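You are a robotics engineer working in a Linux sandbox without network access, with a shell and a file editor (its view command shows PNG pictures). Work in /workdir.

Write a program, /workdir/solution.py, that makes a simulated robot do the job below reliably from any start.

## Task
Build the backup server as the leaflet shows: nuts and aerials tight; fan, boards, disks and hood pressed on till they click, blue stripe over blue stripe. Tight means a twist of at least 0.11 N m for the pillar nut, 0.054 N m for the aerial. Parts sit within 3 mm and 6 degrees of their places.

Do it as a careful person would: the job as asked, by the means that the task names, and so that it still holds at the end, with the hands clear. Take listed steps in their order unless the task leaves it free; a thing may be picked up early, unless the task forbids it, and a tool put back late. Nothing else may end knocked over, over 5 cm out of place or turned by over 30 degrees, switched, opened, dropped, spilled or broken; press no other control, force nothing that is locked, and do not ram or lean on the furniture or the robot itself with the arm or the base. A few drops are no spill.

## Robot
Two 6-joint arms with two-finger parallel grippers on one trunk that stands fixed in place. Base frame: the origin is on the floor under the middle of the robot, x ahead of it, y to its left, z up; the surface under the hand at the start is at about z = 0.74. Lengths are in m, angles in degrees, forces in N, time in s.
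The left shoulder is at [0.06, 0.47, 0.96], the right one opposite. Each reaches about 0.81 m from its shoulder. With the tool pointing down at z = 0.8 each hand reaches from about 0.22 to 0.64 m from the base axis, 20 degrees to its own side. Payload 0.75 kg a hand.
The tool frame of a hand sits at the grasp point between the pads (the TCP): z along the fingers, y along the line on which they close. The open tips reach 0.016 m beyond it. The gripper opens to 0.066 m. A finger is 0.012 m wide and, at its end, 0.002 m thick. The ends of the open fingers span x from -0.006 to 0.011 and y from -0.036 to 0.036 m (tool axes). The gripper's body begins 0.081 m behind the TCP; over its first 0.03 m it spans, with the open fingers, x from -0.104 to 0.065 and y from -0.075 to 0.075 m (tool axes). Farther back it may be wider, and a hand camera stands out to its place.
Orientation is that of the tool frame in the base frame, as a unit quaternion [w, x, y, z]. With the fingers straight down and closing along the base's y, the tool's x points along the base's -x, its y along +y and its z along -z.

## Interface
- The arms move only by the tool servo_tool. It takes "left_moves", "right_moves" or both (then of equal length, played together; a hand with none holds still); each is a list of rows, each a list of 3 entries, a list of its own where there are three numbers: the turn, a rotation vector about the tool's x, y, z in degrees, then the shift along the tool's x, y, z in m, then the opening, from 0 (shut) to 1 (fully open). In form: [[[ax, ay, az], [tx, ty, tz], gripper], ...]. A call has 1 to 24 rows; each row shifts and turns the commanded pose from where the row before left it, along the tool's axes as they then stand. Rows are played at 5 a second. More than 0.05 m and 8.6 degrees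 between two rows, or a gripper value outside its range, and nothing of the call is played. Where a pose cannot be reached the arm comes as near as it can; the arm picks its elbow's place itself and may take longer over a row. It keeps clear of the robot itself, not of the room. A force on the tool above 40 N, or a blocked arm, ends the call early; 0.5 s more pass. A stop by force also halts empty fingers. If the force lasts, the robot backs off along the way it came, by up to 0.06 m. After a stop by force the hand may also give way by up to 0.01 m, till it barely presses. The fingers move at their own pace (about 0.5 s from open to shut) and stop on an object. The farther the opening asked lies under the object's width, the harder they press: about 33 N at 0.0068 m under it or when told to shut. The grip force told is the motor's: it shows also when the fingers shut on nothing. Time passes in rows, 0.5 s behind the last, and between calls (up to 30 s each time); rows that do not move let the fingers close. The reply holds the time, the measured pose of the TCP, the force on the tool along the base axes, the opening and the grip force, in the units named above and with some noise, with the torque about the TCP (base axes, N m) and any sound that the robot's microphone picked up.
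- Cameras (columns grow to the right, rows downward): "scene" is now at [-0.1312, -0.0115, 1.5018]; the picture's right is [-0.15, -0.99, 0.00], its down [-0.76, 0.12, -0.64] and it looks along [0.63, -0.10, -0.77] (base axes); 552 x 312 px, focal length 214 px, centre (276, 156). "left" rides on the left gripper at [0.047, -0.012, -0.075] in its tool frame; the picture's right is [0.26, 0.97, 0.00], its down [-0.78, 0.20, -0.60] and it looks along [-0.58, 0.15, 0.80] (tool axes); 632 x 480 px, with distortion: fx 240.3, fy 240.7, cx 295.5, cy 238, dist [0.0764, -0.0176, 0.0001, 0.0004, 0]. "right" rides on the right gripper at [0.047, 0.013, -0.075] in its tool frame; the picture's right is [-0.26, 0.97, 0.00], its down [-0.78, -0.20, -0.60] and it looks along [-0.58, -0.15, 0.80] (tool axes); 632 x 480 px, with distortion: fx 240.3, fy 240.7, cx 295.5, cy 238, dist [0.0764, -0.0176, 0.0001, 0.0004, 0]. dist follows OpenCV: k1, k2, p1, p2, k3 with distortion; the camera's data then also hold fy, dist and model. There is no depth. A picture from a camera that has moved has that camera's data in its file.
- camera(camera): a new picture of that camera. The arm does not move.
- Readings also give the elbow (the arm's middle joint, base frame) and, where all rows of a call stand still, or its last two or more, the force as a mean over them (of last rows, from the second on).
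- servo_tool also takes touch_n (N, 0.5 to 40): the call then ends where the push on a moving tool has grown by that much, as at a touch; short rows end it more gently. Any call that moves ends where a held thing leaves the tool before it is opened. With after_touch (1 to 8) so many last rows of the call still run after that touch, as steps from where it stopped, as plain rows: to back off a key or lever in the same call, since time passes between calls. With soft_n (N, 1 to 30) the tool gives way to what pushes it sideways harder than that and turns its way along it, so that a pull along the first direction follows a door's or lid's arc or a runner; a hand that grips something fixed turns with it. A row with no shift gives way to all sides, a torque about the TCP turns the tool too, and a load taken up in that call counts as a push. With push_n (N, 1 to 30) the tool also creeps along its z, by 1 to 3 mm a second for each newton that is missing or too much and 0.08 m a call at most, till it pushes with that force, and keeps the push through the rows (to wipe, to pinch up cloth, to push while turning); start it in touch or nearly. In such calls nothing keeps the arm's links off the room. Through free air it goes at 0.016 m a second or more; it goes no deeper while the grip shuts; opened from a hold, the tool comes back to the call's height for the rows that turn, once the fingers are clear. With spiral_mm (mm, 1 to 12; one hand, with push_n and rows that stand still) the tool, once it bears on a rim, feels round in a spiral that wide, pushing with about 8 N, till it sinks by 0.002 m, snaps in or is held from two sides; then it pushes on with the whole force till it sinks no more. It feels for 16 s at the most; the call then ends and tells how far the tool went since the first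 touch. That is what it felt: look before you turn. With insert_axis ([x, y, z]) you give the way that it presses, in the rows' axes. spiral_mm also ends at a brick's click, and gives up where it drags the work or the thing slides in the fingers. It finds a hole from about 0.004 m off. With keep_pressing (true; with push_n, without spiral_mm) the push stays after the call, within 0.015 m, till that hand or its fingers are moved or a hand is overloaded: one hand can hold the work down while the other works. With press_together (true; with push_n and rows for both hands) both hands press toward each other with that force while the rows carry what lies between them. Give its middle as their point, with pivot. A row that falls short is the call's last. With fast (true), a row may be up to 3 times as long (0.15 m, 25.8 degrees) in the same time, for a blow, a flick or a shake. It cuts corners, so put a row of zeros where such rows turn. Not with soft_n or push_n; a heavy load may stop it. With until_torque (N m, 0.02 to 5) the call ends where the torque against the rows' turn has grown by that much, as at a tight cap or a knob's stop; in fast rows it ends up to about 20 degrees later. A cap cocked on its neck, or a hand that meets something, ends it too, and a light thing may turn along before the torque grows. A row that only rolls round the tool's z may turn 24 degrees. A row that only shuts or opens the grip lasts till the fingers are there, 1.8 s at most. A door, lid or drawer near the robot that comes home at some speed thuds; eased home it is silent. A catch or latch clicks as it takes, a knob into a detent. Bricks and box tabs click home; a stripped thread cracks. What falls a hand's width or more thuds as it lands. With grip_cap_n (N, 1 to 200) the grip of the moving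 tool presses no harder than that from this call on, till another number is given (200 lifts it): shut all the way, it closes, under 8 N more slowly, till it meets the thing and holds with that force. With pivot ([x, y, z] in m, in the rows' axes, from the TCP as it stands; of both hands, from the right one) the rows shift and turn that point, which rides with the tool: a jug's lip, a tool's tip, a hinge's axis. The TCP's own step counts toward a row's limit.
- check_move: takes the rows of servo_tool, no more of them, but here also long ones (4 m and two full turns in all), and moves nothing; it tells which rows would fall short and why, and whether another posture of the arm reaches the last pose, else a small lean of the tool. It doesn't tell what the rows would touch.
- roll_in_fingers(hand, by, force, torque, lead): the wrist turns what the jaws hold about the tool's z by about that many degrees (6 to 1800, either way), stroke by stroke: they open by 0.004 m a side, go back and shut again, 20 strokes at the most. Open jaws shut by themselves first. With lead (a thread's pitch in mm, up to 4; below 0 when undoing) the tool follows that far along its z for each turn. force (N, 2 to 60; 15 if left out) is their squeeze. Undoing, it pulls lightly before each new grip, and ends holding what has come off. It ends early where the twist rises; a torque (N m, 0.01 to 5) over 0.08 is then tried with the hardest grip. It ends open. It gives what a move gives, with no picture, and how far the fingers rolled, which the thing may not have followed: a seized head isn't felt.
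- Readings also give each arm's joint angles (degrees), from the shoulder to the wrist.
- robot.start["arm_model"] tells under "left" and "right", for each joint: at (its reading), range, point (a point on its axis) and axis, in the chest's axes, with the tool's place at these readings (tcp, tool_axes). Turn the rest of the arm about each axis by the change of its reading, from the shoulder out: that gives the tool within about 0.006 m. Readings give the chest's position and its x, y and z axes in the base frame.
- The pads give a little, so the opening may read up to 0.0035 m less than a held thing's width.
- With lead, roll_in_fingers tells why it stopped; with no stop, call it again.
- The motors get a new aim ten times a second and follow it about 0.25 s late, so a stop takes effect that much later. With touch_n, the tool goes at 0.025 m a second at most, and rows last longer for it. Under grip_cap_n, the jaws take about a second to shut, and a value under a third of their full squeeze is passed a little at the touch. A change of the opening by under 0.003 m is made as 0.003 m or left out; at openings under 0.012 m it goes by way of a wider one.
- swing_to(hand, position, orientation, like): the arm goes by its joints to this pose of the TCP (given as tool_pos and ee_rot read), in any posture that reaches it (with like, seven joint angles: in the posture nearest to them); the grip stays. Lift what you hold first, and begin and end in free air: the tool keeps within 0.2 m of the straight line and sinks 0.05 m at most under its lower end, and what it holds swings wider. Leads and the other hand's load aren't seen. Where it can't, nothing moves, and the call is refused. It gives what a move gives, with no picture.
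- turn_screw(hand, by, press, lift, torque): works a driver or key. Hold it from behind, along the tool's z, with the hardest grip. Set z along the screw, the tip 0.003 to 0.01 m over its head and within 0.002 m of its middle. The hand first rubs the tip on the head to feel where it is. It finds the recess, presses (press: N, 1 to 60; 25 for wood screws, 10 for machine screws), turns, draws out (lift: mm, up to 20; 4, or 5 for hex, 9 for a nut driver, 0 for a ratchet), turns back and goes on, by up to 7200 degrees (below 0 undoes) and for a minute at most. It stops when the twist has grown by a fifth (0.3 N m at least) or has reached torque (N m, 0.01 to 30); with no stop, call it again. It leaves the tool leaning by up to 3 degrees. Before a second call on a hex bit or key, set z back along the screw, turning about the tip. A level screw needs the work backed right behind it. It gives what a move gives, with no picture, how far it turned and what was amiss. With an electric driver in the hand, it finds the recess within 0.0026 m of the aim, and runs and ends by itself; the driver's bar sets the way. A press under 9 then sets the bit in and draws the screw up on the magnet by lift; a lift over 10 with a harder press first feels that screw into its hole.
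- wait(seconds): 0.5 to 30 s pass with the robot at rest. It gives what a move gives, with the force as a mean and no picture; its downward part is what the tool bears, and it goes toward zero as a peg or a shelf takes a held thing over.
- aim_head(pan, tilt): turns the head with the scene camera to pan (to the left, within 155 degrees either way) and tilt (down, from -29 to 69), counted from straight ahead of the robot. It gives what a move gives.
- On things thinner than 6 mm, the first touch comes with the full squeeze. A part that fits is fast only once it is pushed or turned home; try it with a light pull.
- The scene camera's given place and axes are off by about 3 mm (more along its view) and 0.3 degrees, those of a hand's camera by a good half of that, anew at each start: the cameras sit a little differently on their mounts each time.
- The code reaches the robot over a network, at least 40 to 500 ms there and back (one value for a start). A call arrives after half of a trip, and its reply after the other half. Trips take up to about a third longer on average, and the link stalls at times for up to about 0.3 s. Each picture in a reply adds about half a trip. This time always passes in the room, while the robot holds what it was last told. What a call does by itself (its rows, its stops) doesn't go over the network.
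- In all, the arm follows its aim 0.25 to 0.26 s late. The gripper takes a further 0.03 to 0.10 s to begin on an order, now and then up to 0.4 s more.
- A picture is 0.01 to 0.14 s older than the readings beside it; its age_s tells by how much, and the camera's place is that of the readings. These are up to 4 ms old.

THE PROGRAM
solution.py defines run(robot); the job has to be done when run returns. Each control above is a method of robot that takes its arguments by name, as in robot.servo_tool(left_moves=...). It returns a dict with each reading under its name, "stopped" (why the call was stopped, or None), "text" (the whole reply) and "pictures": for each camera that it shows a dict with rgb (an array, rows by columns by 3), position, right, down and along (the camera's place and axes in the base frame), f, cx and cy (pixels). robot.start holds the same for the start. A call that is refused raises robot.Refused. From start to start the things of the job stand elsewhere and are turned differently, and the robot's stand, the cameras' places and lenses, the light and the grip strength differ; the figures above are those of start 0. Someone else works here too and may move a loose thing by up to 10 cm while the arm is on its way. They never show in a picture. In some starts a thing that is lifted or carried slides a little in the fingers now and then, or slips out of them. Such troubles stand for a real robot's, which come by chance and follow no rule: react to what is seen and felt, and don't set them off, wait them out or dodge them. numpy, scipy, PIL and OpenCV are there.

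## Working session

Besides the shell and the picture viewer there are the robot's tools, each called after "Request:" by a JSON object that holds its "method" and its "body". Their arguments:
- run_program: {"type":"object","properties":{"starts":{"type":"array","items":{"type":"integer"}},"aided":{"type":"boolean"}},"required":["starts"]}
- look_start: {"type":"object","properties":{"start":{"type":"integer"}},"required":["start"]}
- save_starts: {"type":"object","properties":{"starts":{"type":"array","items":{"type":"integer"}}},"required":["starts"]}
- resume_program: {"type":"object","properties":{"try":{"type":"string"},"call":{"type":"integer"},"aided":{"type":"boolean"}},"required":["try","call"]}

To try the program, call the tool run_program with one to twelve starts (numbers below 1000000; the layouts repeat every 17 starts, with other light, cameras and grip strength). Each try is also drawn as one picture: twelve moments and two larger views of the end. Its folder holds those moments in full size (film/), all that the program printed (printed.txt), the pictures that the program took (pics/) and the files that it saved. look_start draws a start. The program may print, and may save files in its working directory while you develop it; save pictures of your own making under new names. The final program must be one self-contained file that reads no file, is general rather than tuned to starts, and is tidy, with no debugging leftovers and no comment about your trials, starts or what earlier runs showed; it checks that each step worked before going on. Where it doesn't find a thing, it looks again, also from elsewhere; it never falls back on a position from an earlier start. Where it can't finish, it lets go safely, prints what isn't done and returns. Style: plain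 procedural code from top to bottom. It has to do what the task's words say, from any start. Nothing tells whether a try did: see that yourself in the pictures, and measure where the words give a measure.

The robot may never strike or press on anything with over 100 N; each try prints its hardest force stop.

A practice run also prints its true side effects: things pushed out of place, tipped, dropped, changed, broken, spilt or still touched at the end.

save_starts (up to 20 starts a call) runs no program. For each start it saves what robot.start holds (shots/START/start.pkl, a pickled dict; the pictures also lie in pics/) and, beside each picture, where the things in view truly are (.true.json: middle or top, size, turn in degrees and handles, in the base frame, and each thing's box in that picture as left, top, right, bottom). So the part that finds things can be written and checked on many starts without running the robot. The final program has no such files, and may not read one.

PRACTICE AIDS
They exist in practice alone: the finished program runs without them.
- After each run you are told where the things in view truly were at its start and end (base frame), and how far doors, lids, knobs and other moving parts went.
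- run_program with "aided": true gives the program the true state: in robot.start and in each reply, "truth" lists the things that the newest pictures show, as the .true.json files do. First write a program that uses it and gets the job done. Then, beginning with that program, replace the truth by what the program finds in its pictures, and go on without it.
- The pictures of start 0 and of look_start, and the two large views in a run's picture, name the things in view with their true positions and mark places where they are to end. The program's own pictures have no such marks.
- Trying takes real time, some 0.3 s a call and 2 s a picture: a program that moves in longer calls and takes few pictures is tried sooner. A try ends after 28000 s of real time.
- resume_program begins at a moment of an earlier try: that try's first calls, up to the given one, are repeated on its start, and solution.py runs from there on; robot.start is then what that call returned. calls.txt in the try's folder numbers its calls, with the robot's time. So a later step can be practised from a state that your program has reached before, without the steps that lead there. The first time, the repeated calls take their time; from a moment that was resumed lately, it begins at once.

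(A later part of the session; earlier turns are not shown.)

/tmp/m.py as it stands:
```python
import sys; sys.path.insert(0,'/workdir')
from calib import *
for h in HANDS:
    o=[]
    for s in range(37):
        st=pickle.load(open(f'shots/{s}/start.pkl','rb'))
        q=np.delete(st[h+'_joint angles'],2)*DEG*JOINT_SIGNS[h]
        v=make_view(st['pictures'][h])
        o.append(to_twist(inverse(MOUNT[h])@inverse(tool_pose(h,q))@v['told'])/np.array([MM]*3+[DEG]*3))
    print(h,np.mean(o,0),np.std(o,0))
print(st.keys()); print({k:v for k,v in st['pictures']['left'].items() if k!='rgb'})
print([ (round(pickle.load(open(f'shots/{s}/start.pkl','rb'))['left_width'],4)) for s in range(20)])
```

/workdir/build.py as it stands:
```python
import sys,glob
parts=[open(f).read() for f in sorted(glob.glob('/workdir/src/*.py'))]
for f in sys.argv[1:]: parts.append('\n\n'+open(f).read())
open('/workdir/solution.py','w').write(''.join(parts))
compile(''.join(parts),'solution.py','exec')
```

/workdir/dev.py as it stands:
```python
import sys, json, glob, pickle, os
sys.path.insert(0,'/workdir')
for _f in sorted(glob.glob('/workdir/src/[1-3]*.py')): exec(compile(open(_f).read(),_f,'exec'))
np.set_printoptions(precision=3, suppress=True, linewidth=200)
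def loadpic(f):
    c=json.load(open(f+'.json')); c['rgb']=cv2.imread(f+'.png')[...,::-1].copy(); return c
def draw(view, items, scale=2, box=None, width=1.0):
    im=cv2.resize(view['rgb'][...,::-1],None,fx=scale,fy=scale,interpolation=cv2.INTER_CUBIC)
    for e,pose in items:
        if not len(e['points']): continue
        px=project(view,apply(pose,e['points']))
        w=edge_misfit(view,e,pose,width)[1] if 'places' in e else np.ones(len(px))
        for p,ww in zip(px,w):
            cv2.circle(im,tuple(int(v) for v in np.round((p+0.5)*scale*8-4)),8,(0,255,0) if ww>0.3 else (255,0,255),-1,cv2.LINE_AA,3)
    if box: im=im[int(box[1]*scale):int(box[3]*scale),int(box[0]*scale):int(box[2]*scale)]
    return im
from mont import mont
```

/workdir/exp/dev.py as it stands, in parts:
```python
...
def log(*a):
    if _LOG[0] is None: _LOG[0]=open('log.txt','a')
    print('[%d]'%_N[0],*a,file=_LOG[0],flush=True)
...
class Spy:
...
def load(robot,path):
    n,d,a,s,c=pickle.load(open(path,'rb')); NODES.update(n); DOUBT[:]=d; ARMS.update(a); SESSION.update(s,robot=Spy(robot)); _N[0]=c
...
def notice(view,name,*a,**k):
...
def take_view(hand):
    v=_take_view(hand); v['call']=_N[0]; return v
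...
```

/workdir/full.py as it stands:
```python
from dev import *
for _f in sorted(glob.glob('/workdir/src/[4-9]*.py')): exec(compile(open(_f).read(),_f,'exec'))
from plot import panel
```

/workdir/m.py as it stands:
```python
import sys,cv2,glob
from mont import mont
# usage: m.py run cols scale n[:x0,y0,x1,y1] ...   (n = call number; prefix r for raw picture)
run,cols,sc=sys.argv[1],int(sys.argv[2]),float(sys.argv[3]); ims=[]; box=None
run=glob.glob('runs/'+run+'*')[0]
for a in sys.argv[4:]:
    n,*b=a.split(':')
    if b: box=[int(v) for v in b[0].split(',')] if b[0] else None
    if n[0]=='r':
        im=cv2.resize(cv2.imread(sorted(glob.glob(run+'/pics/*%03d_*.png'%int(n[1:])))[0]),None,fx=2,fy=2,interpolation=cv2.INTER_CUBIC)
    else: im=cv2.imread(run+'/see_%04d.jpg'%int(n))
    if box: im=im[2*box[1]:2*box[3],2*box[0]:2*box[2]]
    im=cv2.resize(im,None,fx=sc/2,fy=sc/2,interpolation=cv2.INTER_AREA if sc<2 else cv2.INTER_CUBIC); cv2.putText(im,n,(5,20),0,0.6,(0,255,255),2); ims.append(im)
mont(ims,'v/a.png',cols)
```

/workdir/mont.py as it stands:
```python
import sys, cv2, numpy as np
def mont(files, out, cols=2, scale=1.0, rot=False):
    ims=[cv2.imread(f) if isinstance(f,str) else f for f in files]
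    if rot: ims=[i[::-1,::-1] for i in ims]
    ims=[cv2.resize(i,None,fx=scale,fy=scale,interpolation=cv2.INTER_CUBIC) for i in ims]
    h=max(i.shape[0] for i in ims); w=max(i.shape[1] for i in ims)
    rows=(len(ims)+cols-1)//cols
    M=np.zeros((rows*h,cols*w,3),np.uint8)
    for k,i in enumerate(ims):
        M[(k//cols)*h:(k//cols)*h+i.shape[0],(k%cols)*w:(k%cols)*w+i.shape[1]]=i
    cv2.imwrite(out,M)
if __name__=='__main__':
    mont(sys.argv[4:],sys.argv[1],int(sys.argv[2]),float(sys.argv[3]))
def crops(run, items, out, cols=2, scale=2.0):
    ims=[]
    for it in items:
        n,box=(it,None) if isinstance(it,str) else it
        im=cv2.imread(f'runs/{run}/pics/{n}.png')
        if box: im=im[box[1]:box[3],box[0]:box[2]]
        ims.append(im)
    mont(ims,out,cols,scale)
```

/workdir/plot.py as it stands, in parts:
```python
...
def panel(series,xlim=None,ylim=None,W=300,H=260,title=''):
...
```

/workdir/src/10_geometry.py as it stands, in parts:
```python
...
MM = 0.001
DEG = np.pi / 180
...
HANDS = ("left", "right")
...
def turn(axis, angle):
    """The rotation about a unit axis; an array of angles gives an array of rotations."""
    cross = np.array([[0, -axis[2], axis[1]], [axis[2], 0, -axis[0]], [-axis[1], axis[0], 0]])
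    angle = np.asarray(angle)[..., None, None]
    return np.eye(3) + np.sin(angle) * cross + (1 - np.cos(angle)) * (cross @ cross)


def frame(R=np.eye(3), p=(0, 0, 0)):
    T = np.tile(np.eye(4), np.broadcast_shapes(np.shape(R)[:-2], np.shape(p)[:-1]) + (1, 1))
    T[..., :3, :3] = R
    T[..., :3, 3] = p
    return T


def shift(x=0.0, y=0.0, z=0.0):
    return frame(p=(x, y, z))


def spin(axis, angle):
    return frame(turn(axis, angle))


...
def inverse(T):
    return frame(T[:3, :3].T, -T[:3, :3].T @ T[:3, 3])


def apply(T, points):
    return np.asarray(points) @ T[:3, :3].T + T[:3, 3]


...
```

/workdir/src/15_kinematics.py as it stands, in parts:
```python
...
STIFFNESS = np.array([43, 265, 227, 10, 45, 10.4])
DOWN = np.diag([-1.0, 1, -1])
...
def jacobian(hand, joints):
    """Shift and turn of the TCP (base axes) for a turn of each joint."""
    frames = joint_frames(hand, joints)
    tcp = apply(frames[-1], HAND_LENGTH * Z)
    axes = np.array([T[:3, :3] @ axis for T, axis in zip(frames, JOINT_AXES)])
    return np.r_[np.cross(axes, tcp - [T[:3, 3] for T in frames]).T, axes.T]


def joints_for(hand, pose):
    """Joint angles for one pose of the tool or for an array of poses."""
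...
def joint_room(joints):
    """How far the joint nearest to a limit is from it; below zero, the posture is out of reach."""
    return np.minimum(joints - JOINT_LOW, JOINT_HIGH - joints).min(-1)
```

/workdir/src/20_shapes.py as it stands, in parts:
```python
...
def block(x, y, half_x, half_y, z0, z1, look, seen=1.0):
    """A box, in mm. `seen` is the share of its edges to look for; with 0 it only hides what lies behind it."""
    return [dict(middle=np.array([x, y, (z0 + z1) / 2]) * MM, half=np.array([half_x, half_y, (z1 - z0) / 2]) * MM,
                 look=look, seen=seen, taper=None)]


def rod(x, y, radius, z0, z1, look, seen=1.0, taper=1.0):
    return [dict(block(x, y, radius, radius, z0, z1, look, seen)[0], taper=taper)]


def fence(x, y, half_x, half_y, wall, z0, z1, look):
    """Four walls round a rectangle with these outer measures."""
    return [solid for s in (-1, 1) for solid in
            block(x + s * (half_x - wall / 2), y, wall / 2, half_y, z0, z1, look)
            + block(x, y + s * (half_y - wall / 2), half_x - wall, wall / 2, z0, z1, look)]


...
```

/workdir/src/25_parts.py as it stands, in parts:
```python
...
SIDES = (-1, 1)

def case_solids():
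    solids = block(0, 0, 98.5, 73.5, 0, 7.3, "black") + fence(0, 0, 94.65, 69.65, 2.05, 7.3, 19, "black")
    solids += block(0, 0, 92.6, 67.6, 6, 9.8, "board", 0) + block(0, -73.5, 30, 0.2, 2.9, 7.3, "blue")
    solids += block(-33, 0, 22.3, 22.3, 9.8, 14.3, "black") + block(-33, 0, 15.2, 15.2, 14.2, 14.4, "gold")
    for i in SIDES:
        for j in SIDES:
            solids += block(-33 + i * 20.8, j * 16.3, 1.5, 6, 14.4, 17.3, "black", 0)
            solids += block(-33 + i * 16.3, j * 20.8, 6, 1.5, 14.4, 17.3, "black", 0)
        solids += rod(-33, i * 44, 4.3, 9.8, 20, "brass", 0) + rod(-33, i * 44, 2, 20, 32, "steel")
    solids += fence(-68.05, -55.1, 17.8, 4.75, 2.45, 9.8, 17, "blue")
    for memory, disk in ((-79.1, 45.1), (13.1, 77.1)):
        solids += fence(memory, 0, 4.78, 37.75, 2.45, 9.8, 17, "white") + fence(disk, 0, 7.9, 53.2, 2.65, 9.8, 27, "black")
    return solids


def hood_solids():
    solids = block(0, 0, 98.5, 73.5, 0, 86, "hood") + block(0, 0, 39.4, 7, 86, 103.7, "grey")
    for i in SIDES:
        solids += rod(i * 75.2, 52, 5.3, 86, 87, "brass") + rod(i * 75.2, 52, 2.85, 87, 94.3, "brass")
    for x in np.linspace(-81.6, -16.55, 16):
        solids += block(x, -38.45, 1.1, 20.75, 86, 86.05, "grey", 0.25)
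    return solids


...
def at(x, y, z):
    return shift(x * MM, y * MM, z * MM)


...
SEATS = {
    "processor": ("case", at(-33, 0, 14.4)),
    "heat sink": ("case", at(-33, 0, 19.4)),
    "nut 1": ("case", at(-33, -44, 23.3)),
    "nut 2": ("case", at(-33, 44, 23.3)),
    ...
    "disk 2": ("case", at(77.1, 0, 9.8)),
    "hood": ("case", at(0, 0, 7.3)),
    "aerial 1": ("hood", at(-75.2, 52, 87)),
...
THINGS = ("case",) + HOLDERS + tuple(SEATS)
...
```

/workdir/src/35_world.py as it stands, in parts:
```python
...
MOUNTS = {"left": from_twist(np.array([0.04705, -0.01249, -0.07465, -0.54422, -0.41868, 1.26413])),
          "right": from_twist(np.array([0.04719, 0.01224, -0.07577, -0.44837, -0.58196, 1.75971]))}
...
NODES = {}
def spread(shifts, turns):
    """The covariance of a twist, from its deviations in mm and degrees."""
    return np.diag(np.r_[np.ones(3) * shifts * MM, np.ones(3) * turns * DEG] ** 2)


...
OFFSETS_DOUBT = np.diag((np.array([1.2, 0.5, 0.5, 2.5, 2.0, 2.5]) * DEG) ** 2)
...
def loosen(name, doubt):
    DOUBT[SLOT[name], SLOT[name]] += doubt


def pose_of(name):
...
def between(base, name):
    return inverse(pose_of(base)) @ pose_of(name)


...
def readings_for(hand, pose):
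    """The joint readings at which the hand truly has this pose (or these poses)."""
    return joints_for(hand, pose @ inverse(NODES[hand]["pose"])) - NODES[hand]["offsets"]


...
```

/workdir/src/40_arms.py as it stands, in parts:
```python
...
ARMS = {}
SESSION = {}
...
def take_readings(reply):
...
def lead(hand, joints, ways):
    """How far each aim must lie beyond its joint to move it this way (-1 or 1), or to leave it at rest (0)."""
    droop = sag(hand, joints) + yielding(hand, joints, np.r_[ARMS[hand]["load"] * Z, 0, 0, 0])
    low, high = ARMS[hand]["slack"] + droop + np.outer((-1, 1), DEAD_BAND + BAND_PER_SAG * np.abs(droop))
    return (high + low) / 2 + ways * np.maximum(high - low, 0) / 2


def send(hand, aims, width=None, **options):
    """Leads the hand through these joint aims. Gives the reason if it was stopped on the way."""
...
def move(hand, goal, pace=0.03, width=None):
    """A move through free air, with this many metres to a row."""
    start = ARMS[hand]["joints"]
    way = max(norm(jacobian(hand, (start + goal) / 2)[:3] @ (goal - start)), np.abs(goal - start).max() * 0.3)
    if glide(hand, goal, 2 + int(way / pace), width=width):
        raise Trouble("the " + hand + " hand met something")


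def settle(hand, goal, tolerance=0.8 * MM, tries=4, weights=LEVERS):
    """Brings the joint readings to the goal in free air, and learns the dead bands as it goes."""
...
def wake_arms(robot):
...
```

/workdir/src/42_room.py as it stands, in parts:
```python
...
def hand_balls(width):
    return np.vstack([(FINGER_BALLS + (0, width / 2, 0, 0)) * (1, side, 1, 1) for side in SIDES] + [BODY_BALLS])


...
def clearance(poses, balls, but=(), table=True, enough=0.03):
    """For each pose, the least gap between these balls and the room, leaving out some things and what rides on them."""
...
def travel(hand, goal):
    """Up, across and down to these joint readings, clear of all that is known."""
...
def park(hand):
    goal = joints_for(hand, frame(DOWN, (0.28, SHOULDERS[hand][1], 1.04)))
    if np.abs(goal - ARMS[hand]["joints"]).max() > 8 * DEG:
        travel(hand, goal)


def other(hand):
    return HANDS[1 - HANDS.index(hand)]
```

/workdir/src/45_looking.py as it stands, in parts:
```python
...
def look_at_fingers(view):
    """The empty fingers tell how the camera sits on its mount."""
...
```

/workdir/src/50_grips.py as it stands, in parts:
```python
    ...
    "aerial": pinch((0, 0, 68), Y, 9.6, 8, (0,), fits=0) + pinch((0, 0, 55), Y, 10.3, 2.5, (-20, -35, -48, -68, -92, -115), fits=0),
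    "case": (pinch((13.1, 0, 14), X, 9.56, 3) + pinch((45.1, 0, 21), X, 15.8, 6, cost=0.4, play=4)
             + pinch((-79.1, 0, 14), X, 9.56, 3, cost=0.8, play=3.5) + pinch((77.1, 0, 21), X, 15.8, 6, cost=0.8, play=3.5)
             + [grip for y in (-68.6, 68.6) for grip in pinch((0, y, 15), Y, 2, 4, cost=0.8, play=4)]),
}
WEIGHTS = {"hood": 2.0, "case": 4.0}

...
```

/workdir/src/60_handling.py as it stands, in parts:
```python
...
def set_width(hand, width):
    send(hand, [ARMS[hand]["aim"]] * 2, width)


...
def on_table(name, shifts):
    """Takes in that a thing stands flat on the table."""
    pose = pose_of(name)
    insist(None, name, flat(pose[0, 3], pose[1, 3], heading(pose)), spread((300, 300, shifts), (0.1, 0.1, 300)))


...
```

View /workdir/v/a.png

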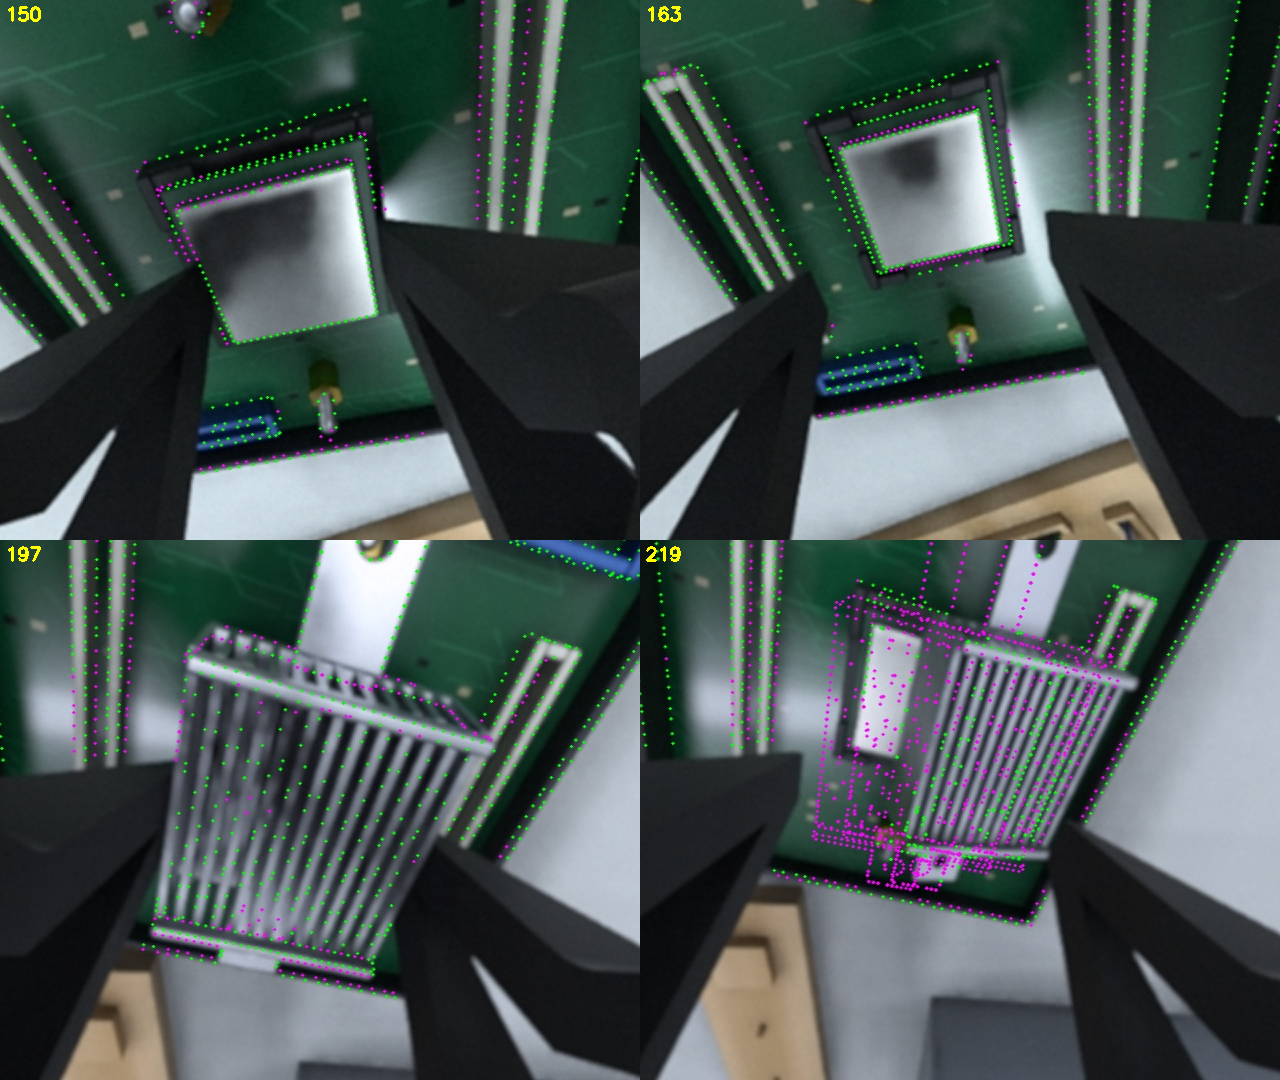

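```bash
cd /workdir; cat exp/t_ctl3.py; cat > exp/e_fine.py <<'EOF'
def run(robot):
    wake_arms(Spy(robot)); h='left'; park('right')
    q0=joints_for(h,frame(turn(Z,0.3)@DOWN,(0.38,0.1,0.90))); move(h,q0); settle(h,q0)
    R=[]
    def step(tag,aim,n=1):
        send(h,[aim]*n); R.append((tag,aim.copy(),ARMS[h]['joints'].copy(),ARMS[h]['force'].copy(),ARMS[h]['torque'].copy()))
    a=ARMS[h]['aim'].copy()
    for i in range(12): step('still',a)
    for i in range(6):
        take_readings(SESSION['robot'].wait(seconds=1)); R.append(('wait',a.copy(),ARMS[h]['joints'].copy(),ARMS[h]['force'].copy(),ARMS[h]['torque'].copy()))
    for way in (1,-1,1):
        for i in range(40): a=a+way*0.04*DEG*np.array([1,1,1,1,1,1]); step('ramp',a)
    a=ARMS[h]['joints']+lead(h,ARMS[h]['joints'],np.zeros(6))
    for i in range(8): step('centre',a)
    for i in range(30): step('dither',a+0.001*DEG*(-1)**i)
    for way in (1,-1,1,-1):
        for i in range(8): a=a+way*0.25*DEG; step('ramp2',a,3)
    pickle.dump(R,open('fine.pkl','wb'))
EOF
python3 build.py exp/dev.py exp/e_fine.py; cat plot.py
```

```text
import pickle
def run(robot):
    wake_arms(robot)
    rng=np.random.default_rng(7); L=[]
    for h,o,sg in (('right','left',1),('left','right',-1)):
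        swing(o,joints_for(o,frame(DOWN,[0.28,0.40*sg,1.05])))
        n=0
        while n<16:
            R=turn(Z,rng.uniform(-3.14,3.14))@turn(Y,rng.choice([0.2,1,1])*rng.uniform(-.8,.8))@turn(Z,rng.uniform(-3.14,3.14))@DOWN
            p=np.array([rng.uniform(.25,.58),-sg*rng.uniform(-.1,.3),rng.uniform(0.94,0.96)])
            q=joints_for(h,frame(R,p))
            if joint_room(q)<5*DEG: continue
            n+=1
            if n%8==0: swing(h,q)
            else: send(h,[(ARMS[h]['aim']+q)/2-[0,.25,0,0,0,0],q])
            for k in range(4):
                q0=ARMS[h]['joints']; a0=ARMS[h]['aim']
                d=rng.choice([-1,1],6)*np.array([1.2,2.5,2,1.5,1.5,2])*DEG
                d=np.where(np.abs(a0+d-q)>3*DEG,-d,d)
                send(h,[a0+d*s for s in (0.4,0.7,0.9,1,1)])
                L.append((n,h,q0,ARMS[h]['aim'],ARMS[h]['joints'],d))
    pickle.dump(L,open('L.pkl','wb'))
import numpy as np, cv2
from mont import mont
COL=dict(r=(0,0,255),b=(255,0,0),m=(255,0,255),c=(200,160,0),g=(0,150,0),k=(0,0,0),y=(0,170,220))
def panel(series,xlim=None,ylim=None,W=300,H=260,title=''):
    im=np.full((H,W,3),255,np.uint8)
    xs=np.concatenate([np.ravel(s[0]) for s in series]); ys=np.concatenate([np.ravel(s[1]) for s in series])
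    xlim=xlim or (xs.min(),xs.max()+1e-9); ylim=ylim or (ys.min(),ys.max()+1e-9)
    px=lambda x,y:(int(35+(x-xlim[0])/(xlim[1]-xlim[0])*(W-42)),int(H-18-(y-ylim[0])/(ylim[1]-ylim[0])*(H-34)))
    for lim,ax in((xlim,0),(ylim,1)):
        st=10**np.floor(np.log10((lim[1]-lim[0])/2.5)); st*=5 if (lim[1]-lim[0])/st>16 else 2 if (lim[1]-lim[0])/st>7 else 1
        for t in np.arange(np.ceil(lim[0]/st)*st,lim[1]+1e-9,st):
            a,b=(px(t,ylim[0]),px(t,ylim[1])) if ax==0 else (px(xlim[0],t),px(xlim[1],t))
            cv2.line(im,a,b,(210,)*3); cv2.putText(im,'%g'%round(t,5),(a[0]-10,H-4) if ax==0 else (0,a[1]+4),0,0.35,(0,0,0))
    for s in series:
        P=[px(x,y) for x,y in zip(np.ravel(s[0]),np.ravel(s[1]))]
        if '-' in s[2]: cv2.polylines(im,[np.array(P)],False,COL[s[2][0]],1,cv2.LINE_AA)
        for p in P: cv2.circle(im,p,3 if 'o' in s[2] else 1,COL[s[2][0]],1 if 'o' in s[2] else -1)
    cv2.putText(im,title,(40,11),0,0.4,(0,0,0))
    return im
```

Request:
{"method": "run_program", "body": {"starts": [11]}}

```text
start 11: the program ran to its end; ended at 263 s after 214 calls; force stops 0; side effects: none; picture: runs/023_start11/film.png
truly, at the start (base frame, m): server case middle [0.526, 0.024, 0.757], turned -92.0 degrees; processor middle [0.3, -0.076, 0.764], turned -87.0 degrees; heat sink middle [0.3, 0.107, 0.753], turned -88.0 degrees; pillar nut middle [0.272, 0.22, 0.747], turned 148.0 degrees; pillar nut middle [0.237, 0.202, 0.747], turned -156.0 degrees; cooling fan middle [0.311, -0.007, 0.746], turned -86.0 degrees; memory module middle [0.401, 0.262, 0.769], turned -79.0 degrees; memory module middle [0.41, 0.219, 0.769], turned -79.0 degrees; wireless card middle [0.344, 0.228, 0.77], turned -79.0 degrees; hard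 disk middle [0.516, 0.285, 0.789], turned -79.0 degrees; hard disk middle [0.525, 0.241, 0.789], turned -79.0 degrees; server hood middle [0.48, -0.185, 0.792], turned -1.0 degrees; aerial middle [0.308, -0.213, 0.796], turned -87.0 degrees; aerial middle [0.31, -0.258, 0.796], turned -87.0 degrees; slotted holder middle [0.454, 0.25, 0.754], turned -79.0 degrees; peg holder middle [0.305, -0.163, 0.751], turned -87.0 degrees
truly, at the end (base frame, m): server case middle [0.526, 0.024, 0.757], turned -92.0 degrees; processor middle [0.3, -0.076, 0.764], turned -87.0 degrees; heat sink middle [0.3, 0.107, 0.753], turned -88.0 degrees; pillar nut middle [0.272, 0.22, 0.747], turned 148.0 degrees; pillar nut middle [0.237, 0.202, 0.747], turned -156.0 degrees; cooling fan middle [0.311, -0.007, 0.746], turned -86.0 degrees; memory module middle [0.401, 0.262, 0.769], turned -79.0 degrees; memory module middle [0.41, 0.219, 0.769], turned -79.0 degrees; wireless card middle [0.344, 0.228, 0.77], turned -79.0 degrees; hard disk middle [0.516, 0.285, 0.789], turned -79.0 degrees; hard disk middle [0.525, 0.241, 0.789], turned -79.0 degrees; server hood middle [0.48, -0.185, 0.792], turned -1.0 degrees; aerial middle [0.308, -0.213, 0.796], turned -87.0 degrees; aerial middle [0.31, -0.258, 0.796], turned -87.0 degrees; slotted holder middle [0.454, 0.25, 0.754], turned -79.0 degrees; peg holder middle [0.305, -0.163, 0.751], turned -87.0 degrees
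```

```bash
cd /workdir; cat > an3.py <<'EOF'
from full import *
R=pickle.load(open(sys.argv[1],'rb')); A=np.array([r[1] for r in R])/DEG; Q=np.array([r[2] for r in R])/DEG; n=np.arange(len(R))
mont([panel([(n,A[:,j]-A[:,j].mean(),'b-'),(n,Q[:,j]-Q[:,j].mean(),'r-')],W=600,H=260,title='j%d'%(j+1)) for j in range(6)],'v/a.png',2)
EOF
python3 an3.py runs/023_start11/fine.pkl
```

```text
(no output)
```

View /workdir/v/a.png

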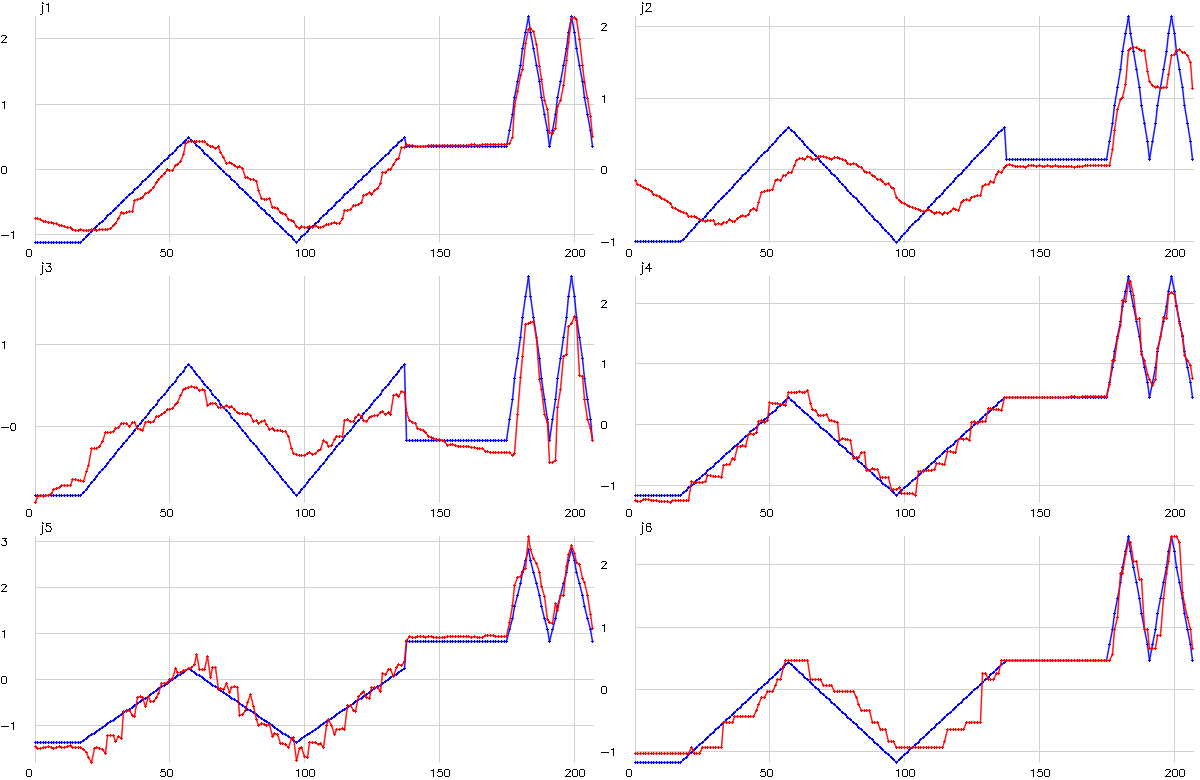

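```bash
cd /workdir; cat > an4.py <<'EOF'
from full import *
R=pickle.load(open(sys.argv[1],'rb')); A=np.array([r[1] for r in R]); Q=np.array([r[2] for r in R]); n=np.arange(len(R))
tau=np.array([-jacobian('left',r[2]).T@np.r_[r[3],r[4]] for r in R])
est=Q+tau/STIFFNESS-A; est=(est-est[18:138].mean(0))/DEG
s=slice(10,150)
print(np.corrcoef(est[18:138].T).round(2)); print(est[18:138].std(0), est[140:175].std(0))
e=est[18:138]*DEG; J=jacobian('left',Q[0]); print('cart',(e@J.T).std(0)/np.repeat([MM,DEG],3),(est[146:175]*DEG@J.T).std(0)/np.repeat([MM,DEG],3))
mont([panel([(n[s],est[s,j],'r-')],W=600,H=200,title='j%d'%(j+1)) for j in range(6)],'v/a.png',2)
EOF
python3 an4.py runs/023_start11/fine.pkl
```

```text
[[ 1.    0.31  0.13  0.49  0.23  0.03]
 [ 0.31  1.    0.78 -0.4   0.64 -0.06]
 [ 0.13  0.78  1.   -0.17  0.78  0.04]
 [ 0.49 -0.4  -0.17  1.   -0.19  0.12]
 [ 0.23  0.64  0.78 -0.19  1.   -0.09]
 [ 0.03 -0.06  0.04  0.12 -0.09  1.  ]]
[0.327 0.357 0.373 0.68  0.522 0.202] [0.335 0.069 0.051 0.573 0.228 0.124]
cart [4.097 4.087 4.644 0.849 0.995 0.36 ] [3.505 3.121 0.686 0.396 0.438 0.242]
```

View /workdir/v/a.png

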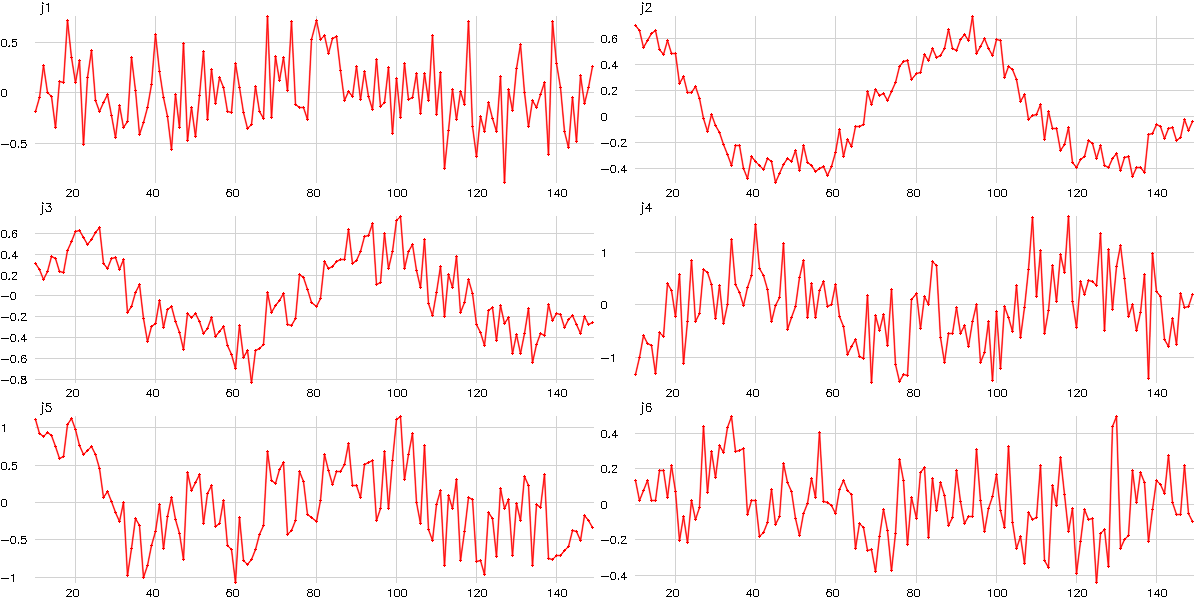

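```bash
cd /workdir; python3 -c "
import json
d=json.load(open('shots/11/pics/000_scene.true.json')); d=d['things'] if 'things' in d else list(d.values())[0]
seen=set()
for t in d:
    if t['name'] not in seen and any(k in t['name'] for k in ('proc','sink','fan','nut','memory','wire','disk','aerial','server','holder')): print(t['name'],t['centre'],t['size']); seen.add(t['name'])
"; python3 - <<'EOF'
import cv2
from mont import mont
import glob
f=sorted(glob.glob('/workdir/runs/022_start11/pics/*.png')); print([x.split('/')[-1] for x in f])
EOF
```

```text
server case [0.526, 0.024, 0.757] [0.197, 0.147, 0.033]
processor [0.3, -0.076, 0.764] [0.038, 0.038, 0.005]
heat sink [0.3, 0.107, 0.753] [0.046, 0.104, 0.026]
pillar nut [0.272, 0.22, 0.747] [0.016, 0.016, 0.034]
cooling fan [0.311, -0.007, 0.746] [0.046, 0.046, 0.012]
memory module [0.401, 0.262, 0.769] [0.004, 0.07, 0.03]
wireless card [0.344, 0.228, 0.77] [0.03, 0.004, 0.032]
hard disk [0.516, 0.285, 0.789] [0.01, 0.1, 0.07]
server hood [0.48, -0.185, 0.792] [0.197, 0.147, 0.104]
aerial [0.308, -0.213, 0.796] [0.014, 0.014, 0.085]
slotted holder [0.454, 0.25, 0.754] [0.09, 0.265, 0.028]
peg holder [0.305, -0.163, 0.751] [0.23, 0.05, 0.022]
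['152_left.png', '160_right.png', '166_right.png', '172_right.png', '177_right.png', '179_right.png', '184_right.png', '194_right.png', '198_right.png', '206_left.png', '212_left.png', '221_left.png', '225_left.png', '228_left.png', '235_left.png', '247_left.png', '254_left.png', '259_left.png']
```

```bash
cd /workdir; cat calib.py; sed -n 1,80p models_p.py; cat c_case2.py
```

```text
from dev import *
from base_explore import reading
import time
MOUNT={'left':frame(Rotation.from_rotvec([-0.54422, -0.41868, 1.26413]).as_matrix(),np.array([47.05,-12.49,-74.65])*MM),'right':frame(Rotation.from_rotvec([-0.44837, -0.58196, 1.75971]).as_matrix(),np.array([47.19,12.24,-75.77])*MM)}
def fingers(h,w): return [(FINGERS[s],inverse(MOUNT[h])@shift(y=s*w/2)) for s in (-1,1)]
def truth(start):
    out={}
    for t in json.load(open(f'shots/{start}/pics/000_scene.true.json'))['things']:
        n=t['name']; k=0
        while n+str(k) in out: k+=1
        out[n+str(k)]=t
    return out
def tpose(t,z=None): return flat(*t['centre'][:2],t['yaw']*DEG,t['foot_top_z'][0] if z is None else z)
def pics(runs):
    out=[]
    for run in runs:
        st=int(run.split('start')[1])
        for l in pickle.load(open(f'runs/{run}/log.pkl','rb')):
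            h=l[0]
            if h=='scene': continue
            v=make_view(l[2]['pictures'][h]); v.update(h=h,w=l[1][h+'_width'],start=st,run=run,read=reading(l[1],h),cmd=l[3],cam=v['told']); out.append(v)
    return out
def camdoubt(v,T,a=2*DEG,b=5*MM):
    A=adjoint(inverse(T)@v['cam']); return A@np.diag([b**2]*3+[a**2]*3)@A.T
def others(v,name,pose,T,SH):
    C=pose@inverse(T); tr=truth(v['start']); out=[]
    for n,t in tr.items():
        if n!=name and n[:-1] in SH and t['tilt']==0: out.append((SH[n[:-1]],C@tpose(t)))
    return out
def calibrate(build,P,items,SH={},iters=6,fixed=(),prior=3.0,minshare=0.35,first=(2*DEG,5*MM),fixR=None):
    """items: list of [view,name,T_world,pose or None]"""
    names=[n for n in P if n not in fixed]; P0=dict(P)
    for it in range(iters):
        shape=make_shape(build(P)); H=np.eye(len(names))/prior**2*0.2; b=np.zeros(len(names))
        base=build(P); M=np.array([[s['middle'],s['half']] for s in base])
        dM=[(np.array([[s['middle'],s['half']] for s in build({**P,n:P[n]+0.01})])-M)/0.01 for n in names]
        sh=[]
        for item in items:
            v,name,T,pose=item[:4]
            if pose is None: pose=inverse(v['cam'])@T; D=camdoubt(v,T,*first)
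            else: D=np.diag([(2*MM)**2]*3+[(1*DEG)**2]*3)*(1 if it<3 else 0.3)
            if fixR and item[3] is not None:
                pose=frame((inverse(v['cam'])@T)[:3,:3],pose[:3,3]); D=np.diag([(2*MM)**2]*3+[fixR**2]*2+[DEG**2])
            f=fit_shape(v,shape,pose,D,fingers(v['h'],v['w'])+others(v,name,pose,T,SH),v['cam'][2,:3])
            item[4:]=[f]
            if f is None: continue
            if f['share']>minshare: item[3]=f['pose']
            if f['share']<minshare or len(f['edges']['points'])<40: item[3]=None; continue
            sh.append(f['share']); e=f['edges']
            wd=3 if it<iters/3 else 1.8 if it<iters*2/3 else 1
            find_edges(v,e,f['pose'],8 if it<iters/2 else 3)
            g,w,J=edge_misfit(v,e,f['pose'],wd)
            u=(e['points']-M[e['owner'],0])/M[e['owner'],1]
            Jp=np.stack([((d[e['owner'],0]+u*d[e['owner'],1])*J[:,:3]).sum(1) for d in dM],1)
            A=J.T@(J*w[:,None])+np.linalg.inv(D)*(0.02 if not fixR else np.array([0.001]*3+[1,1,.01])); B=J.T@(Jp*w[:,None])
            H+=Jp.T@(Jp*w[:,None])-B.T@np.linalg.solve(A,B); b+=Jp.T@(w*g)-B.T@np.linalg.solve(A,J.T@(w*g))
        d=np.linalg.solve(H,b); 
        for n,x in zip(names,d): P[n]=round(P[n]+float(np.clip(x*1.3,-1.5,1.5)),2)
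        print(it,len(sh),'/',len(items),'share',np.round(np.mean(sh),3),'step',np.abs(d).max().round(2),flush=True)
    sd=np.sqrt(np.diag(np.linalg.inv(H)))
    print(P); print('loose',{n:round(float(x),2) for n,x in zip(names,sd) if x>0.2})
def show(items,idx,out='v/a.png',box=(60,0,540,280),scale=2,cols=2):
    mont([draw(items[i][0],[(items[i][4]['edges'],items[i][4]['pose'])] if items[i][4] else [],scale,box) for i in idx],out,cols,1)
from dev import *
def case(p):
    s =block(0,0,98.5,73.5,0,p['base_z'],'black')
    s+=fence(0,0,p['wall_a'],p['wall_b'],p['wall_t'],p['base_z'],p['wall_z'],'black')
    s+=block(0,0,p['wall_a']-p['wall_t'],p['wall_b']-p['wall_t'],p['base_z']-1,p['pcb_z'],'board',False)
    s+=block(p['st_x'],-73.5,p['str_a'],0.2,p['str_0'],p['str_1'],'blue')
    s+=block(p['g_x'],p['g_y'],p['so_a'],p['so_a'],p['pcb_z'],p['g_z']-0.1,'black')
    s+=block(p['g_x'],p['g_y'],p['g_a'],p['g_a'],p['g_z']-0.2,p['g_z'],'gold')
    for i in (-1,1):
        for j in (-1,1):
            s+=block(p['g_x']+i*(p['so_a']-1.5),p['g_y']+j*(p['so_a']-6),1.5,6,p['g_z'],p['gu_z'],'black',False)
            s+=block(p['g_x']+i*(p['so_a']-6),p['g_y']+j*(p['so_a']-1.5),6,1.5,p['g_z'],p['gu_z'],'black',False)
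        s+=rod(p['g_x'],p['g_y']+i*p['st_b'],4.3,p['pcb_z'],p['hex_z'],'brass',False)
        s+=rod(p['g_x'],p['g_y']+i*p['st_b'],p['st_r'],p['hex_z'],p['st_z'],'steel')
    for n in ('m0','m1'): s+=fence(p[n+'_x'],p['m_y'],p['m_a'],p['m_b'],p['m_t'],p['pcb_z'],p['m_z'],'white')
    s+=fence(p['w_x'],p['w_y'],p['w_a'],p['w_b'],p['w_t'],p['pcb_z'],p['w_z'],'blue')
    for n in ('b0','b1'): s+=fence(p[n+'_x'],p['b_y'],p['b_a'],p['b_b'],p['b_t'],p['pcb_z'],p['b_z'],'black')
    return s
P=dict(base_z=8,wall_a=95,wall_b=70,wall_t=3,wall_z=20,pcb_z=9,st_x=0,str_a=25,str_0=1.5,str_1=6.5,g_x=-33,g_y=0,so_a=22.5,g_z=13,g_a=15,gu_z=17,st_b=44,hex_z=18,st_r=2,st_z=31,
 m0_x=-80,m1_x=14,m_y=0,m_a=4,m_b=38,m_t=2.5,m_z=18,w_x=-68,w_y=-56,w_a=18,w_b=4.4,w_t=2.5,w_z=18,b0_x=46,b1_x=78,b_y=0,b_a=8,b_b=53,b_t=3,b_z=31)
from calib import *
from models_p import *
P={'base_z': 6.78, 'wall_a': 94.58, 'wall_b': 69.6, 'wall_t': 2.05, 'wall_z': 18.52, 'pcb_z': 9.4, 'st_x': 0, 'str_a': 29.44, 'str_0': 2.88, 'str_1': 7.54, 'g_x': -32.98, 'g_y': -0.04, 'so_a': 22.27, 'g_z': 14.0, 'g_a': 15.18, 'gu_z': 17.0, 'st_b': 44.1, 'hex_z': 18.89, 'st_r': 2, 'st_z': 29.91, 'm0_x': -79.16, 'm1_x': 13.12, 'm_y': -0.04, 'm_a': 4.78, 'm_b': 37.72, 'm_t': 2.46, 'm_z': 16.54, 'w_x': -68.09, 'w_y': -55.17, 'w_a': 17.77, 'w_b': 4.73, 'w_t': 2.37, 'w_z': 16.58, 'b0_x': 45.15, 'b1_x': 77.16, 'b_y': -0.09, 'b_a': 7.87, 'b_b': 53.22, 'b_t': 2.65, 'b_z': 26.54}
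V=pics(['005_start0','006_start6','006_start10'])
V=[v for k,v in enumerate(V) if k>29 or k<6]
items=[[v,'server case0',tpose(truth(v['start'])['server case0']),None] for v in V]
calibrate(case,P,items,iters=3,minshare=0.35,fixed=('st_r','st_x','gu_z'))
pickle.dump([(dict((k,i[0][k]) for k in ('h','run','read','cmd','told')),i[2],i[3],i[4]['told'] if i[4] else None) for i in items],open('casefits.pkl','wb'))
```

```bash
cd /workdir; cat >> exp/dev.py <<'EOF'
def closeups(name,count,hands=HANDS,box=((-0.08,-0.06,0.02),(0.08,0.06,0.02)),dist=(0.11,0.17),seed=0,lean=50):
    rng=np.random.default_rng(seed); out=[]
    for h in hands:
        park(other(h)); set_width(h,0.066); Q=[]
        for _ in range(20000):
            if len(Q)>=count: break
            aim=apply(pose_of(name),rng.uniform(*box)); R=turn(Z,rng.uniform(-3.14,3.14))@turn(Y,rng.uniform(0,lean)*DEG)@turn(Z,rng.uniform(-3.14,3.14))@DOWN
            T=frame(R,aim)@shift(z=-rng.uniform(*dist))@spin(X,-25*DEG)@inverse(MOUNTS[h]); q=readings_for(h,T)
            if joint_room(q)>5*DEG and clearance(T[None],hand_balls(0.066),[h])[0]>0.012 and T[2,2]<-0.6: Q.append(q)
        for q in sorted(Q,key=lambda q:q[5]):
            try: travel(h,q)
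            except Trouble as e: log(e); continue
            v=take_view(h); look_at_fingers(v); notice(v,name)
            out.append(({k:v[k] for k in v if k!='drawn'},pose_of(h+' camera'),{n:pose_of(n) for n in THINGS if n in NODES},between(h+' camera',h)))
    pickle.dump(out,open('close_%s.pkl'%name.replace(' ','_'),'wb'))
EOF
python3 - <<'EOF'
p='/workdir/src/25_parts.py'; s=open(p).read()
a=s.index('def case_solids'); b=s.index('def hood_solids')
s=s[:a]+'''def case_solids():
    solids = block(0, 0, 98.5, 73.5, 0, 9.9, "black") + fence(0, 0, 94.65, 69.65, 2.05, 9.9, 21.6, "black")
    solids += block(0, 0, 92.6, 67.6, 9, 12.4, "board", 0) + block(0, -73.5, 30, 0.2, 5.5, 9.9, "blue")
    solids += block(-33, 0, 22.3, 22.3, 12.4, 16.9, "black") + block(-33, 0, 15.2, 15.2, 16.8, 17, "gold")
    for i in SIDES:
        for j in SIDES:
            solids += block(-33 + i * 20.8, j * 16.3, 1.5, 6, 17, 19.9, "black", 0)
            solids += block(-33 + i * 16.3, j * 20.8, 6, 1.5, 17, 19.9, "black", 0)
        solids += rod(-33, i * 44, 4.3, 12.4, 21.8, "brass", 0) + rod(-33, i * 44, 2, 21.8, 33, "steel")
    solids += fence(-68.05, -55.1, 17.8, 4.75, 2.45, 12.4, 19.6, "blue")
    for memory, disk in ((-79.1, 45.1), (13.1, 77.1)):
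        solids += fence(memory, 0, 4.78, 37.75, 2.45, 12.4, 19.6, "white") + fence(disk, 0, 7.9, 53.2, 2.65, 12.4, 29.6, "black")
    return solids


'''+s[b:]
for o,n in (('-33, 0, 14.4','-33, 0, 17'),('-33, 0, 19.4','-33, 0, 22'),('44, 23.3','44, 25.9'),(', 9.8))',', 12.4))'),('at(0, 0, 7.3)','at(0, 0, 9.9)')): s=s.replace(o,n)
open(p,'w').write(s)
p='/workdir/src/50_grips.py'; s=open(p).read()
s=s.replace('(13.1, 0, 14)','(13.1, 0, 16.5)').replace('(-79.1, 0, 14)','(-79.1, 0, 16.5)').replace('0, 21), X','0, 23.5), X').replace('(0, y, 15)','(0, y, 17.5)').replace(', "case": 4.0}','}')
open(p,'w').write(s)
EOF
cat > exp/e_close.py <<'EOF'
def run(robot):
    load(robot,'/workdir/runs/021_start11/ck_case.pkl'); loosen('case',spread((1,1,3),0.3))
    for h in HANDS: loosen(h+' joints',0.02*OFFSETS_DOUBT)
    on_table('case',0.1)
    closeups('case',16)
EOF
python3 build.py exp/dev.py exp/e_close.py
```

```text
(no output)
```

Request:
{"method": "resume_program", "body": {"try": "021_start11", "call": 122}}

```text
start 11: the program ran to its end; ended at 506 s after 125 calls; force stops 0; side effects: none; picture: runs/024_start11/film.png
truly, at the start (base frame, m): server case middle [0.526, 0.024, 0.757], turned -92.0 degrees; processor middle [0.3, -0.076, 0.764], turned -87.0 degrees; heat sink middle [0.3, 0.107, 0.753], turned -88.0 degrees; pillar nut middle [0.272, 0.22, 0.747], turned 148.0 degrees; pillar nut middle [0.237, 0.202, 0.747], turned -156.0 degrees; cooling fan middle [0.311, -0.007, 0.746], turned -86.0 degrees; memory module middle [0.401, 0.262, 0.769], turned -79.0 degrees; memory module middle [0.41, 0.219, 0.769], turned -79.0 degrees; wireless card middle [0.344, 0.228, 0.77], turned -79.0 degrees; hard disk middle [0.516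, 0.285, 0.789], turned -79.0 degrees; hard disk middle [0.525, 0.241, 0.789], turned -79.0 degrees; server hood middle [0.48, -0.185, 0.792], turned -1.0 degrees; aerial middle [0.308, -0.213, 0.796], turned -87.0 degrees; aerial middle [0.31, -0.258, 0.796], turned -87.0 degrees; slotted holder middle [0.454, 0.25, 0.754], turned -79.0 degrees; peg holder middle [0.305, -0.163, 0.751], turned -87.0 degrees
truly, at the end (base frame, m): server case middle [0.332, 0.041, 0.757], turned 171.0 degrees; processor middle [0.3, -0.076, 0.764], turned -87.0 degrees; heat sink middle [0.307, 0.344, 0.753], turned -90.0 degrees; cooling fan middle [0.425, 0.356, 0.746], turned -165.0 degrees; hard disk middle [0.516, 0.285, 0.789], turned -79.0 degrees; hard disk middle [0.525, 0.241, 0.789], turned -79.0 degrees; server hood middle [0.48, -0.185, 0.792], turned -1.0 degrees; aerial middle [0.308, -0.213, 0.796], turned -87.0 degrees; aerial middle [0.31, -0.258, 0.796], turned -87.0 degrees; peg holder middle [0.305, -0.163, 0.751], turned -87.0 degrees; slotted holder middle [0.454, 0.25, 0.754], turned -79.0 degrees; webcam middle [0.375, 0.425, 0.749], turned -6.0 degrees; brown pizza box left front ear middle [0.328, 0.581, 0.741], turned to -0.0 degrees (shut 90.0, open 0.0); brown pizza box inner wall middle [0.435, 0.524, 0.741], turned to -0.0 degrees (shut 90.0, open 0.0); leaflet middle [0.723, 0.006, 0.873], turned -89.0 degrees; brown pizza box front wall middle [0.435, 0.581, 0.741], turned to -0.0 degrees (shut 90.0, open 0.0)
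truly, parts that move: brown pizza box inner wall turns from 90 (shut) to 0 (open) degrees: -0 at the start, -0 to -0 on the way, -0 at the end; brown pizza box front wall turns from 90 (shut) to 0 (open) degrees: -0 at the start, -0 to -0 on the way, -0 at the end; brown pizza box left front ear turns from 90 (shut) to 0 (open) degrees: -0 at the start, -0 to -0 on the way, -0 at the end; brown pizza box right front ear turns from 90 (shut) to 0 (open) degrees: -0 at the start, -0 to -0 on the way, -0 at the end; brown pizza box left side turns from 90 (shut) to 0 (open) degrees: -0 at the start, -0 to -0 on the way, -0 at the end
```

```bash
cd /workdir; grep -c True runs/024_start11/log.txt; awk '{print $6}' runs/024_start11/log.txt | tr '\n' ' '; ls runs/024_start11 | grep see | tr '\n' ' '; python3 m.py 024 2 1.2 $(ls runs/024_start11 | grep see | sed 's/see_//;s/.jpg//' | sed -n '2p;9p;14p;24p')
```

```text
32
0.61 0.48 0.62 0.67 0.64 0.48 0.54 0.61 0.54 0.53 0.51 0.57 0.66 0.64 0.57 0.61 0.76 0.72 0.67 0.70 0.53 0.63 0.59 0.64 0.56 0.72 0.59 0.67 0.79 0.74 0.63 0.74 see_0128.jpg see_0132.jpg see_0136.jpg see_0140.jpg see_0144.jpg see_0148.jpg see_0152.jpg see_0156.jpg see_0160.jpg see_0164.jpg see_0168.jpg see_0172.jpg see_0174.jpg see_0176.jpg see_0180.jpg see_0184.jpg see_0192.jpg see_0196.jpg see_0198.jpg see_0200.jpg see_0204.jpg see_0208.jpg see_0213.jpg see_0217.jpg see_0221.jpg see_0225.jpg see_0227.jpg see_0231.jpg see_0235.jpg see_0239.jpg see_0243.jpg see_0247.jpg 
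```

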